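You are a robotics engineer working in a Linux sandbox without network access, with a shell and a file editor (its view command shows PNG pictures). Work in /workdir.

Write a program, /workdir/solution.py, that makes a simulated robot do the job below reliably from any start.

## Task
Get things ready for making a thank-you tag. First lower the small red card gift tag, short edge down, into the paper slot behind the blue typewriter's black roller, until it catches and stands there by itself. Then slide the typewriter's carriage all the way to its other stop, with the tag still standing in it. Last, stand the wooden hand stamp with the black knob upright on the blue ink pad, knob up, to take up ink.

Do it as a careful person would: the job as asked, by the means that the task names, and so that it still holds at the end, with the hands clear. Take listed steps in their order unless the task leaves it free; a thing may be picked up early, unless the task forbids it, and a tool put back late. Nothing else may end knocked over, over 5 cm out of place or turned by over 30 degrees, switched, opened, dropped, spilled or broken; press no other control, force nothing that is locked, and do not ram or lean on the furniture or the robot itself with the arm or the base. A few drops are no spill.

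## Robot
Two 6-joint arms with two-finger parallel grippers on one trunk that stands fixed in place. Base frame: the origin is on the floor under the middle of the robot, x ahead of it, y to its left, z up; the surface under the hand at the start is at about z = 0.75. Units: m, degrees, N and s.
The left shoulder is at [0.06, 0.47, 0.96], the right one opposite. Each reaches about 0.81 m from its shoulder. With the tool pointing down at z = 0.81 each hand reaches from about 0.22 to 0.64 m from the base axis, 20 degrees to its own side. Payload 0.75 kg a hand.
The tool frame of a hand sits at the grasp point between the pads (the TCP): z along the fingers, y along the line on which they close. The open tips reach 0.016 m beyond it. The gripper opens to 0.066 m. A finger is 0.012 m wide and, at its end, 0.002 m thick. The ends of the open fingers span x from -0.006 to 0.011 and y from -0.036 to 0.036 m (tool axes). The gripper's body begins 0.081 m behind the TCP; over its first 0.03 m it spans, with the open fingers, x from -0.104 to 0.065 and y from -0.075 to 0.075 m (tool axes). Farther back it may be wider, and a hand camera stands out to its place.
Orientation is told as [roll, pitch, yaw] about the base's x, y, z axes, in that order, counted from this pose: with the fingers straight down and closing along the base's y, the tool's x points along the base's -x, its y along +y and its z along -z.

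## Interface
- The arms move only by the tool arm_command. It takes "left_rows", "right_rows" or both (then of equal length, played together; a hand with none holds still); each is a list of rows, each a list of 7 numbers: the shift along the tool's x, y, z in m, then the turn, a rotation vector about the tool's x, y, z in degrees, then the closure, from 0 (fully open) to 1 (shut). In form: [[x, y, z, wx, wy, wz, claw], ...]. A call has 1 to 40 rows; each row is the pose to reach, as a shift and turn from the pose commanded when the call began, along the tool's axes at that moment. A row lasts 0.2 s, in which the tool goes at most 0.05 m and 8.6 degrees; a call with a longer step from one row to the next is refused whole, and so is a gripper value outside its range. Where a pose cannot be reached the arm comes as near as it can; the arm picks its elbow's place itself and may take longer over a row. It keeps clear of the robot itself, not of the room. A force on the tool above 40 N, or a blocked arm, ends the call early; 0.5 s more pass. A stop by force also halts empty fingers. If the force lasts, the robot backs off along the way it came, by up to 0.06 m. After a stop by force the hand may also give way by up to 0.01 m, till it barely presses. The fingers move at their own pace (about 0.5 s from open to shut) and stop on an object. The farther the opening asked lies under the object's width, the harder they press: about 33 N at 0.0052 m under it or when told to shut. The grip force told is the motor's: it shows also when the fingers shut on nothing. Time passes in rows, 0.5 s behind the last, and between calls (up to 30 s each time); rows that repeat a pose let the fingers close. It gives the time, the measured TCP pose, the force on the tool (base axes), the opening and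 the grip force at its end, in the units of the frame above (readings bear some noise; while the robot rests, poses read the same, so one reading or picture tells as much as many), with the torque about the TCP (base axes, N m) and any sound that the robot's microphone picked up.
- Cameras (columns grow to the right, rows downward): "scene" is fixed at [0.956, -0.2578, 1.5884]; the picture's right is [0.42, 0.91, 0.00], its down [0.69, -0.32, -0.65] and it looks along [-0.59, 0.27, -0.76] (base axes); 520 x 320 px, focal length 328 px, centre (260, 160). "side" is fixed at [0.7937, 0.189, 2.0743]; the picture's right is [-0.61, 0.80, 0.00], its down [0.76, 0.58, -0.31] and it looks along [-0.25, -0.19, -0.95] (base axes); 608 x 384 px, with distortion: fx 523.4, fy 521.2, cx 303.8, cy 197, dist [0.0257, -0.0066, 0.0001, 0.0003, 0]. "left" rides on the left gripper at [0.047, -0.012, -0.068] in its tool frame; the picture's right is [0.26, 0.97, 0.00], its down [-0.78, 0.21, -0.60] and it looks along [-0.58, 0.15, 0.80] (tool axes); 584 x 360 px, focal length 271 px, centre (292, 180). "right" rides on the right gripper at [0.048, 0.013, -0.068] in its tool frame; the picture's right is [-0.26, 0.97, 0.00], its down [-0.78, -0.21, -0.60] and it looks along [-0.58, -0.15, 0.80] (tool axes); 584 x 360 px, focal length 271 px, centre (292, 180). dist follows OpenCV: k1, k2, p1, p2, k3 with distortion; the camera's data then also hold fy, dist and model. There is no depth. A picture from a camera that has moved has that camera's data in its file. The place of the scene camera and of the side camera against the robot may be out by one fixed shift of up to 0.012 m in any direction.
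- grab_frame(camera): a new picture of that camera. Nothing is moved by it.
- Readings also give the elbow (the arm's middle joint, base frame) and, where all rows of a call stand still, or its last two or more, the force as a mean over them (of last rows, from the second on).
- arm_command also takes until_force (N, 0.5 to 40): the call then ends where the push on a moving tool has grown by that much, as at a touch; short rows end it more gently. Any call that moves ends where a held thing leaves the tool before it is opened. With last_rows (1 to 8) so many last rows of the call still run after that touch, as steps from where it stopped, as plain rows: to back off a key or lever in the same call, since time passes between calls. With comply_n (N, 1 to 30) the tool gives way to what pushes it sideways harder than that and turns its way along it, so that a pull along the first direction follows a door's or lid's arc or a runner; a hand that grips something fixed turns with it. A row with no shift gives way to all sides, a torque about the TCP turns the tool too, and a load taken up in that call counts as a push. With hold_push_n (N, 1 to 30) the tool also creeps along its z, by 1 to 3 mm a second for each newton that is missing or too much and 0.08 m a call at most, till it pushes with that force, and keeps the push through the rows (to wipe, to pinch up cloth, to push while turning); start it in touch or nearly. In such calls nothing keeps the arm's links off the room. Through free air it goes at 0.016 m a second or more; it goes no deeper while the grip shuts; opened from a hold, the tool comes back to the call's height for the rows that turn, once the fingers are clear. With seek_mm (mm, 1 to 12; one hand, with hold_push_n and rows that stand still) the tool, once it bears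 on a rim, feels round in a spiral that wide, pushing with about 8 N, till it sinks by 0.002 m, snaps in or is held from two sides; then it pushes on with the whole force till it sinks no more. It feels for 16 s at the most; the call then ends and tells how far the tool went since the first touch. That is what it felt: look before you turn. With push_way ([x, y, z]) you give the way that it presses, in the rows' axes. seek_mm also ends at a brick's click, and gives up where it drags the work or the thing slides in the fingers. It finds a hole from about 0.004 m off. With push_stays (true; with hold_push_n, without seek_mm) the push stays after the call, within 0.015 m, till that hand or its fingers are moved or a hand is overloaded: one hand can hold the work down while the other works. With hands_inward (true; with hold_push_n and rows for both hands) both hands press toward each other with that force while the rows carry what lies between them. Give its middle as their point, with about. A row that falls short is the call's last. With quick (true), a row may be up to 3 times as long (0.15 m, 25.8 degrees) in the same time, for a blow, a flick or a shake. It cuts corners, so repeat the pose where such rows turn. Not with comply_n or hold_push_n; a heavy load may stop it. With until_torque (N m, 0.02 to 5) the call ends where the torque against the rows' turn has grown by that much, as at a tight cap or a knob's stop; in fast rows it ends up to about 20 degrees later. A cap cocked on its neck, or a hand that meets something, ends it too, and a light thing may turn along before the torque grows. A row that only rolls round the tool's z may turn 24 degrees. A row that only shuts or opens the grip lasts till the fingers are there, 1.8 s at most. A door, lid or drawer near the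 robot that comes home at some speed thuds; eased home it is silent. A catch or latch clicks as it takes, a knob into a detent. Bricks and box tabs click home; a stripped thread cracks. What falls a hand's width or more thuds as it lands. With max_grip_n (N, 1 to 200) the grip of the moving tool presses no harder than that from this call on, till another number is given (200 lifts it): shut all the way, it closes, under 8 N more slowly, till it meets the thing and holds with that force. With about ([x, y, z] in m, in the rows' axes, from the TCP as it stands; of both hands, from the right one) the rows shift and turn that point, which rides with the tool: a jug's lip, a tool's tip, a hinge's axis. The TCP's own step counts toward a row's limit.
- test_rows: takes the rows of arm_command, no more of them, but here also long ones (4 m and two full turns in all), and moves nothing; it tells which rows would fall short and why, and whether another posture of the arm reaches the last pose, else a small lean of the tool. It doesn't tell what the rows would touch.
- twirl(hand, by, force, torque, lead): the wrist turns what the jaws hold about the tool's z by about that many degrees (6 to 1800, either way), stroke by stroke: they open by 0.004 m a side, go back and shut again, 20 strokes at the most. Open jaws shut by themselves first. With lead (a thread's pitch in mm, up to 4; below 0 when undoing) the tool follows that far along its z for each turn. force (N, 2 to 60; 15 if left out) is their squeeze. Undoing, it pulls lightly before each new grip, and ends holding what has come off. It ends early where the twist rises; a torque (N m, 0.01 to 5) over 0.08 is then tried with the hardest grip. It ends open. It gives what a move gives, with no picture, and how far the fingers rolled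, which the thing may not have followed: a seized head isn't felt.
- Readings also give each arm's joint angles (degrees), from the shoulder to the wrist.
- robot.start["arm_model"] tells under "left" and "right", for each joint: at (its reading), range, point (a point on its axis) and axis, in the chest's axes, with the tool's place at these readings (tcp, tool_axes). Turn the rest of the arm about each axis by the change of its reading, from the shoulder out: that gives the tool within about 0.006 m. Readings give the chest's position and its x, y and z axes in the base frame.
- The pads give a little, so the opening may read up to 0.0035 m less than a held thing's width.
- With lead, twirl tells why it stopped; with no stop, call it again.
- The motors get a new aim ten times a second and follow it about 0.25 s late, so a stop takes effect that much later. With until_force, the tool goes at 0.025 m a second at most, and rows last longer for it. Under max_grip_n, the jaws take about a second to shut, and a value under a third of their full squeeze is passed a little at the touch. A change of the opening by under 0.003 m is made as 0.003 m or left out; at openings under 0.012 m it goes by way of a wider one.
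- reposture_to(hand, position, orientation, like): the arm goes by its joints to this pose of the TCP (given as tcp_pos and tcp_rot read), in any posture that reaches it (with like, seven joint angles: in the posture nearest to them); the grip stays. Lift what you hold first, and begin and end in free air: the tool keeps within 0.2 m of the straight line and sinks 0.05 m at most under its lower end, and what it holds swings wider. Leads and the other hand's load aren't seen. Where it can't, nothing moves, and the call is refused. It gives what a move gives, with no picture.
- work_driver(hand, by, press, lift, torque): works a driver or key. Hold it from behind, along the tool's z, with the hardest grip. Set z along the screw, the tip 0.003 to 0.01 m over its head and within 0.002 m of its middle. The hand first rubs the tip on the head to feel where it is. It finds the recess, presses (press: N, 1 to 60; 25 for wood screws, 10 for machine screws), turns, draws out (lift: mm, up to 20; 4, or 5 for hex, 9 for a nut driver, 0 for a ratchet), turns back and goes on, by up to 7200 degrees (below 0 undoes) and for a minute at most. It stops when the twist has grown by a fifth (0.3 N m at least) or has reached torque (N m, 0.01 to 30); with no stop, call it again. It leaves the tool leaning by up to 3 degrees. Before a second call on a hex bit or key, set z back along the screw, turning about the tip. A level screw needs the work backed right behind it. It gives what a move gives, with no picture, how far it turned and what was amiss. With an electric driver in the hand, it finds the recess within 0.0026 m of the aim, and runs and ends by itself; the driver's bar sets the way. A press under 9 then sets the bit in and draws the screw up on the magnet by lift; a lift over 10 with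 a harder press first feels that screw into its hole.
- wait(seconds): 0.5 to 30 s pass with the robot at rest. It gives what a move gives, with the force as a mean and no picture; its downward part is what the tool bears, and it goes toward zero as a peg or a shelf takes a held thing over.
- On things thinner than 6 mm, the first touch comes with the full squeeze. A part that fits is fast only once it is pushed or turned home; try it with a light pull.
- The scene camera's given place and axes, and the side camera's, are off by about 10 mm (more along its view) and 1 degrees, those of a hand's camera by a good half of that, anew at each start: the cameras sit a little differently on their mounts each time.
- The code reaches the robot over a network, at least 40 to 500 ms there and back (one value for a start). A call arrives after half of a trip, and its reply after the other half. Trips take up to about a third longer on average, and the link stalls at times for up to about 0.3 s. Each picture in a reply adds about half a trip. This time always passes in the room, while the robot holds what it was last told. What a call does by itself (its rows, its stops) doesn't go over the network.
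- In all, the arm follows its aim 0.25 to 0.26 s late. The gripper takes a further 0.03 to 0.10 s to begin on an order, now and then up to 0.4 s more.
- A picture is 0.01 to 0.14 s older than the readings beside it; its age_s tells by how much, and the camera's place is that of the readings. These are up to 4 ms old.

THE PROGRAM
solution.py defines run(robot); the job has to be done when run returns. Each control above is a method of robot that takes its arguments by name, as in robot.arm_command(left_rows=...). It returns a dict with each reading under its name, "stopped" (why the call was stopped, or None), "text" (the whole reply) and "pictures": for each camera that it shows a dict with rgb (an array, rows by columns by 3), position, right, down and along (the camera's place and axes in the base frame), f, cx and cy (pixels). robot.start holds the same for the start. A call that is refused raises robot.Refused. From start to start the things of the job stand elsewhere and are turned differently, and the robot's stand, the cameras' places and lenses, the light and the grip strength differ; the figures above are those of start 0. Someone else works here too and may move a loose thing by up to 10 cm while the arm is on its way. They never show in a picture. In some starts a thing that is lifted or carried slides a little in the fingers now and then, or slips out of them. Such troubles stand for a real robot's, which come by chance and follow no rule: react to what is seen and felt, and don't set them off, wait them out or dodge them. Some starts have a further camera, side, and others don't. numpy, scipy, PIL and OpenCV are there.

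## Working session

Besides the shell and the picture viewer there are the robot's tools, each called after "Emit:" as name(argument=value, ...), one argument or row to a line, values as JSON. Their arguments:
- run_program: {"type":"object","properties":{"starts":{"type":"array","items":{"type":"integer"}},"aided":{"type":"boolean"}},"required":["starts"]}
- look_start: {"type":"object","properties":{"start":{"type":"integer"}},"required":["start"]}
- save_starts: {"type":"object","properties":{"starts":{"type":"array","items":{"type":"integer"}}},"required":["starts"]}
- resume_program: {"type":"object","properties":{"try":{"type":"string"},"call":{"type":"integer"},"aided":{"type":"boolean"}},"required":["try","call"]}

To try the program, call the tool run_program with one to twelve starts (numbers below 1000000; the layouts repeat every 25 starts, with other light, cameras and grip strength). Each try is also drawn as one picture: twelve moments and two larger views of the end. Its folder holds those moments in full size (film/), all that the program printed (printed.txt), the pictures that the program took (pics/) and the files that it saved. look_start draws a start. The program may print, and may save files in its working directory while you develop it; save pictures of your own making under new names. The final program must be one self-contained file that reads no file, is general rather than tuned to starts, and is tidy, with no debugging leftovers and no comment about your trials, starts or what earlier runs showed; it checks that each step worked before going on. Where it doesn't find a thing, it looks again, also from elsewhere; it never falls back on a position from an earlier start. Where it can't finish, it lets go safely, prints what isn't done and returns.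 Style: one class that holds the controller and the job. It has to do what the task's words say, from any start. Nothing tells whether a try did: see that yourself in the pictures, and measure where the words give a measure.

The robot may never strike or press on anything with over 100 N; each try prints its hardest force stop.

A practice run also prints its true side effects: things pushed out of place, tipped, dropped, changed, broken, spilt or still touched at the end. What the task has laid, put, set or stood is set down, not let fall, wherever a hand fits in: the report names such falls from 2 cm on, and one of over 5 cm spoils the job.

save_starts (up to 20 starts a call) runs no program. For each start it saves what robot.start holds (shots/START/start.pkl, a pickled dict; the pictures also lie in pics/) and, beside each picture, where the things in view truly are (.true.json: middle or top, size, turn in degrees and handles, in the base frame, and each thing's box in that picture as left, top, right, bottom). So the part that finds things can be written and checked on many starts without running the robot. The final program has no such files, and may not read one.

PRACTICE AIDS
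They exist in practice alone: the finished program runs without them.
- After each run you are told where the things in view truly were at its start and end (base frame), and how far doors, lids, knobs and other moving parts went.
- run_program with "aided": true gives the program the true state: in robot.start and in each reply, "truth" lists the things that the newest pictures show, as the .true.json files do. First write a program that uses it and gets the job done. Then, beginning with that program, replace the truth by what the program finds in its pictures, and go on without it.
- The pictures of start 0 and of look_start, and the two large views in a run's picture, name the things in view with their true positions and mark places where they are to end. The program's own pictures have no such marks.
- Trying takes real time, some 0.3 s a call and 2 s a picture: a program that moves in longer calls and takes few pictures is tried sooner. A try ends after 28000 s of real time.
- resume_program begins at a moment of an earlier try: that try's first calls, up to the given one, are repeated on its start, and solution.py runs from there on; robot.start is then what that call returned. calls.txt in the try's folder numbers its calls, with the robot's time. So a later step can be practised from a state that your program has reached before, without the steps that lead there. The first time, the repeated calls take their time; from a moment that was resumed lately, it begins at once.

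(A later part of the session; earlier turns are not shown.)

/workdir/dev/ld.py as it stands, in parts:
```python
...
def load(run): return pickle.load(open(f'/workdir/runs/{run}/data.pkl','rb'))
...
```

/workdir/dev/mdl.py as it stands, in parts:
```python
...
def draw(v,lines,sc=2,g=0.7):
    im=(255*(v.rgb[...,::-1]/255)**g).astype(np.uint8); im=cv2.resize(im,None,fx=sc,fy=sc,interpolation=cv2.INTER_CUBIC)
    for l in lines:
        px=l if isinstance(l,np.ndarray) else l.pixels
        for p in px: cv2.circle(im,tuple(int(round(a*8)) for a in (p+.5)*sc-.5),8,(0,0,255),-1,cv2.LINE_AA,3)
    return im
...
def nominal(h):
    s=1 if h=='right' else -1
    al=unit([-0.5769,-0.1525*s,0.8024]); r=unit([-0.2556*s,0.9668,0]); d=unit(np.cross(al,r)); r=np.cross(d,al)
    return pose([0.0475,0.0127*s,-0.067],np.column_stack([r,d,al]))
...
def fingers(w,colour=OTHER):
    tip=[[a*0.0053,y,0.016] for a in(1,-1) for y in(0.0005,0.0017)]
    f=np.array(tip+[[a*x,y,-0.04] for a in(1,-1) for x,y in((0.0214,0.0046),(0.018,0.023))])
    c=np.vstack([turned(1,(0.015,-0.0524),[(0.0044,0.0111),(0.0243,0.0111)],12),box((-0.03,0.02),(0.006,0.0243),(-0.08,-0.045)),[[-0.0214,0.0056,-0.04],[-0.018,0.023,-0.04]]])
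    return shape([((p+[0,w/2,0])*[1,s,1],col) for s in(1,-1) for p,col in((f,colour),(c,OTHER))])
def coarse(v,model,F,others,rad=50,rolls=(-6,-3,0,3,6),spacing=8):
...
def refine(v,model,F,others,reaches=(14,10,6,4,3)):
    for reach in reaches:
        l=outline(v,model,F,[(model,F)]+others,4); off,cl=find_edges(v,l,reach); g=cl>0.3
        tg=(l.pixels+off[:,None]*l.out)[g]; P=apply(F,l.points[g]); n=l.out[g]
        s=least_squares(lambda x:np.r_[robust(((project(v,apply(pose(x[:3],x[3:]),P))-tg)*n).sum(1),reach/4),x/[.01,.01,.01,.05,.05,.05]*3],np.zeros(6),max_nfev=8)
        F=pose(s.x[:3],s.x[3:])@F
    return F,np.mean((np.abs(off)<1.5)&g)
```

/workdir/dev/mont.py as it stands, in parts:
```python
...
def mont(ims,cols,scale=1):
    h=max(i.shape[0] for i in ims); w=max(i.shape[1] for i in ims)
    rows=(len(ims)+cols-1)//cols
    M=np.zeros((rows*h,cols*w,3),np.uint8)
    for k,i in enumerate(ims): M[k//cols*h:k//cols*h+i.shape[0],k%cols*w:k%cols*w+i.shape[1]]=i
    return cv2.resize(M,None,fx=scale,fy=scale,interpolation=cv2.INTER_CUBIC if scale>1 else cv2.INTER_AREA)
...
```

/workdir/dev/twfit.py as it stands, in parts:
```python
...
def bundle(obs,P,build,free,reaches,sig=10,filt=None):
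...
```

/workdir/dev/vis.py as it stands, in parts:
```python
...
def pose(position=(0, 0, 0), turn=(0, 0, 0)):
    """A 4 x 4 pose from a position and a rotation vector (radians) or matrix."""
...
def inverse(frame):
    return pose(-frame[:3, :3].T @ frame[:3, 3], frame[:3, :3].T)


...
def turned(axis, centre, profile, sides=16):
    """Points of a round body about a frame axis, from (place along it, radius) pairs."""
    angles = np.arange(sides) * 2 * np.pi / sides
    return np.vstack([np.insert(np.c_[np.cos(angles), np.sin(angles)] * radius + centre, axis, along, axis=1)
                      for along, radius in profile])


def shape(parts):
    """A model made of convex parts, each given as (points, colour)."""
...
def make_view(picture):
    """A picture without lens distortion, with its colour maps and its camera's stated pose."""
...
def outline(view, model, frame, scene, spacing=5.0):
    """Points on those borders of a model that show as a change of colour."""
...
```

View /workdir/view/a.png

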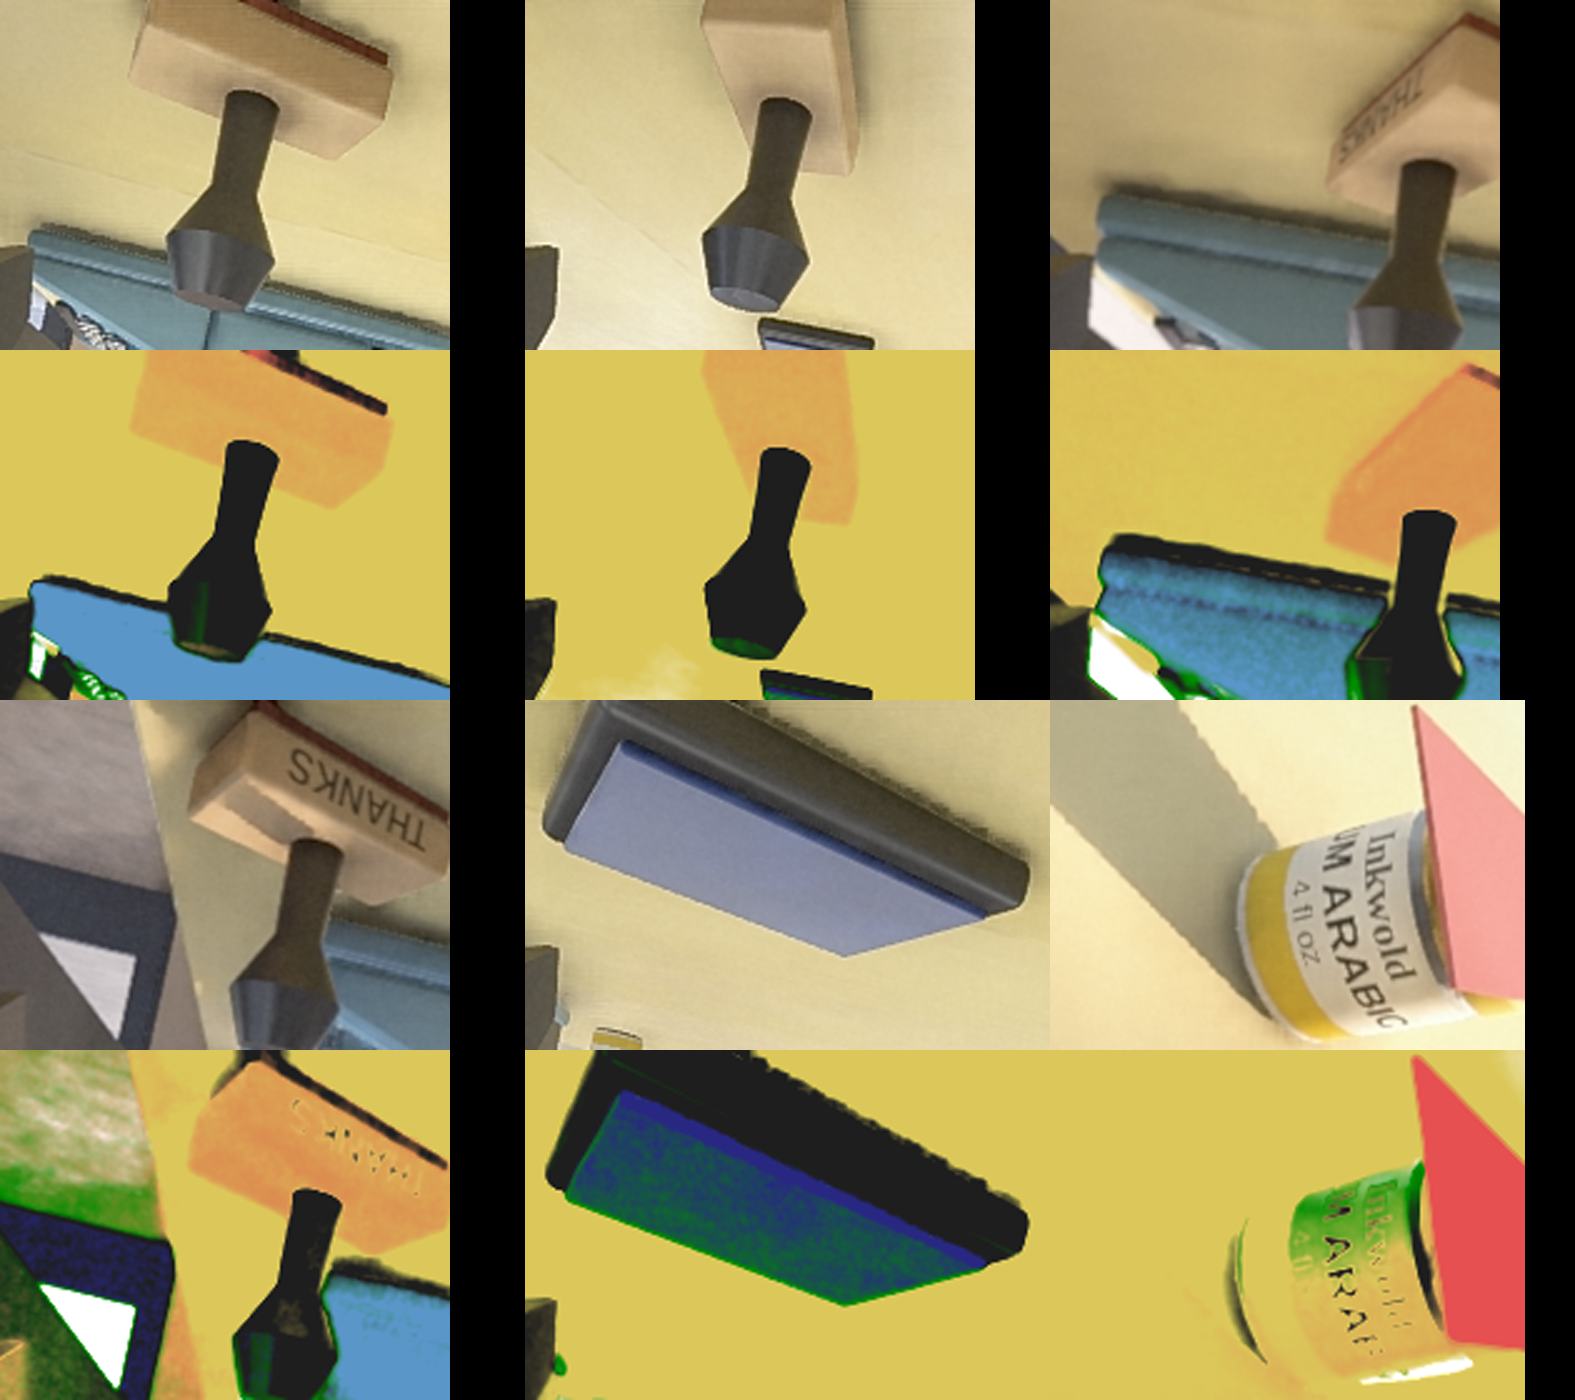

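```bash
cd /workdir; cat > dev/smfit.py <<'E'
from twfit import *
def stamp_parts(p):
    g=SimpleNamespace(**{k:v/1000 for k,v in p.items()})
    return [(box((-g.l,g.l),(-g.w,g.w),(g.z0,g.z1),0.0015),WOOD),(box((-g.l+.002,g.l-.002),(-g.w+.002,g.w-.002),(0,g.z0)),OTHER),
      (turned(2,(0,0),[(g.z1,g.r1),(g.z2,g.r2)],24),DARK),(turned(2,(0,0),[(g.z2,g.r2),(g.z3,g.r3),(g.z4,g.r4)],24),DARK)]
def pad_parts(p):
    g=SimpleNamespace(**{k:v/1000 for k,v in p.items()})
    return [(box((-g.l,g.l),(-g.w,g.w),(0,g.z1),0.003),DARK),(box((-g.il,g.il),(-g.iw,g.iw),(g.z1,g.z2)),NAVY)]
def tag_parts(p):
    g=SimpleNamespace(**{k:v/1000 for k,v in p.items()})
    return [(np.array([[x,s*y,z] for s in(1,-1) for z in(-g.t,g.t) for x,y in((-g.l,g.w),(g.cx,g.w),(g.l,g.cy))]),RED)]
def get(name,tn):
    obs=[]
    for r in('007_start8','007_start4','007_start0'):
        D=load(r); t=[t for t in D['start']['truth'] if t['name']==tn][0]
        O=pose([*t['centre'][:2],0.75 if name!='tag' else 0.8187],[0,0,np.radians(t['yaw']+(90 if name=='tag' else 0))])
        for j,p in enumerate(D['pics']):
            if p['name']!=name: continue
            h=p['cam']; v=make_view(p['pic']); T=v.stated@inverse(nominal(h))
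            obs.append(SimpleNamespace(v=v,h=h,T=T,O=O,F=inverse(v.stated)@O,hand=[(fingers(p['read'][h+'_width']),inverse(nominal(h)))],id=(r,j)))
    return obs
ims=[]
for name,tn,build,P,fixed in(('stamp','thanks stamp',stamp_parts,dict(l=30,w=15,z0=4,z1=20,r1=7,z2=42,r2=5.5,z3=57,r3=12,z4=68,r4=7.5),('l','z4')),
    ('pad','blue ink pad',pad_parts,dict(l=50,w=37.5,z1=11,il=45,iw=32.5,z2=15),('l','z2')),
    ('tag','gift tag',tag_parts,dict(l=50,w=25,t=0.6,cx=38,cy=13),('l','t'))):
    obs=get(name,tn); m=shape(build(P))
    for o in obs:
        o.F,sc=coarse(o.v,m,o.F,o.hand,spacing=4)
        try: o.F,o.ok=refine(o.v,m,o.F,o.hand,(8,6,4,3))
        except Exception as e: o.ok=0
    print([round(float(o.ok),2) for o in obs]); obs=[o for o in obs if o.ok>0.5]
    P=bundle(obs,P,build,[k for k in P if k not in fixed],(5,4,3,3),sig=5); print(name,P); m=shape(build(P))
    for o in obs[:8]:
        l=outline(o.v,m,o.F,[(m,o.F)]+o.hand,4); c=l.pixels.mean(0)*2; x0=int(np.clip(c[0]-190,0,1168-380)); y0=int(np.clip(c[1]-150,0,420))
        ims.append(draw(o.v,[l],2)[y0:y0+300,x0:x0+380])
cv2.imwrite('view/a.png',mont(ims,4,0.85))
E
python dev/smfit.py
```

```text
[0.7, 0.72, 0.81, 0.76, 0.74, 0.71, 0.74, 0.61, 0.76, 0.78]
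5 med 0.31 ok 0.73
4 med 0.3 ok 0.92
3 med 0.28 ok 0.93
3 med 0.29 ok 0.93
stamp {'l': 30, 'w': 14.67, 'z0': 3.58, 'z1': 18.17, 'r1': 6.77, 'z2': 40.5, 'r2': 5.52, 'z3': 55.13, 'r3': 13.78, 'z4': 68, 'r4': 9.16}
[0.98, 0.85, 0.59, 0.68, 0.94, 0.87, 0.61, 0.72, 0.43]
5 med 0.24 ok 0.77
4 med 0.26 ok 0.84
3 med 0.25 ok 0.89
3 med 0.26 ok 0.9
pad {'l': 50, 'w': 37.56, 'z1': 13.94, 'il': 44.78, 'iw': 32.12, 'z2': 15}
[0.94, 0.91, 0.99, 0.92, 0.97, 0.92, 0.89, 0.95, 0.69, 0.67, 0.91, 0.89, 0.93, 0.91, 0.95]
5 med 0.1 ok 0.89
4 med 0.09 ok 0.93
3 med 0.09 ok 0.94
3 med 0.09 ok 0.94
tag {'l': 50, 'w': 24.99, 't': 0.6, 'cx': 35.12, 'cy': 11.97}
```

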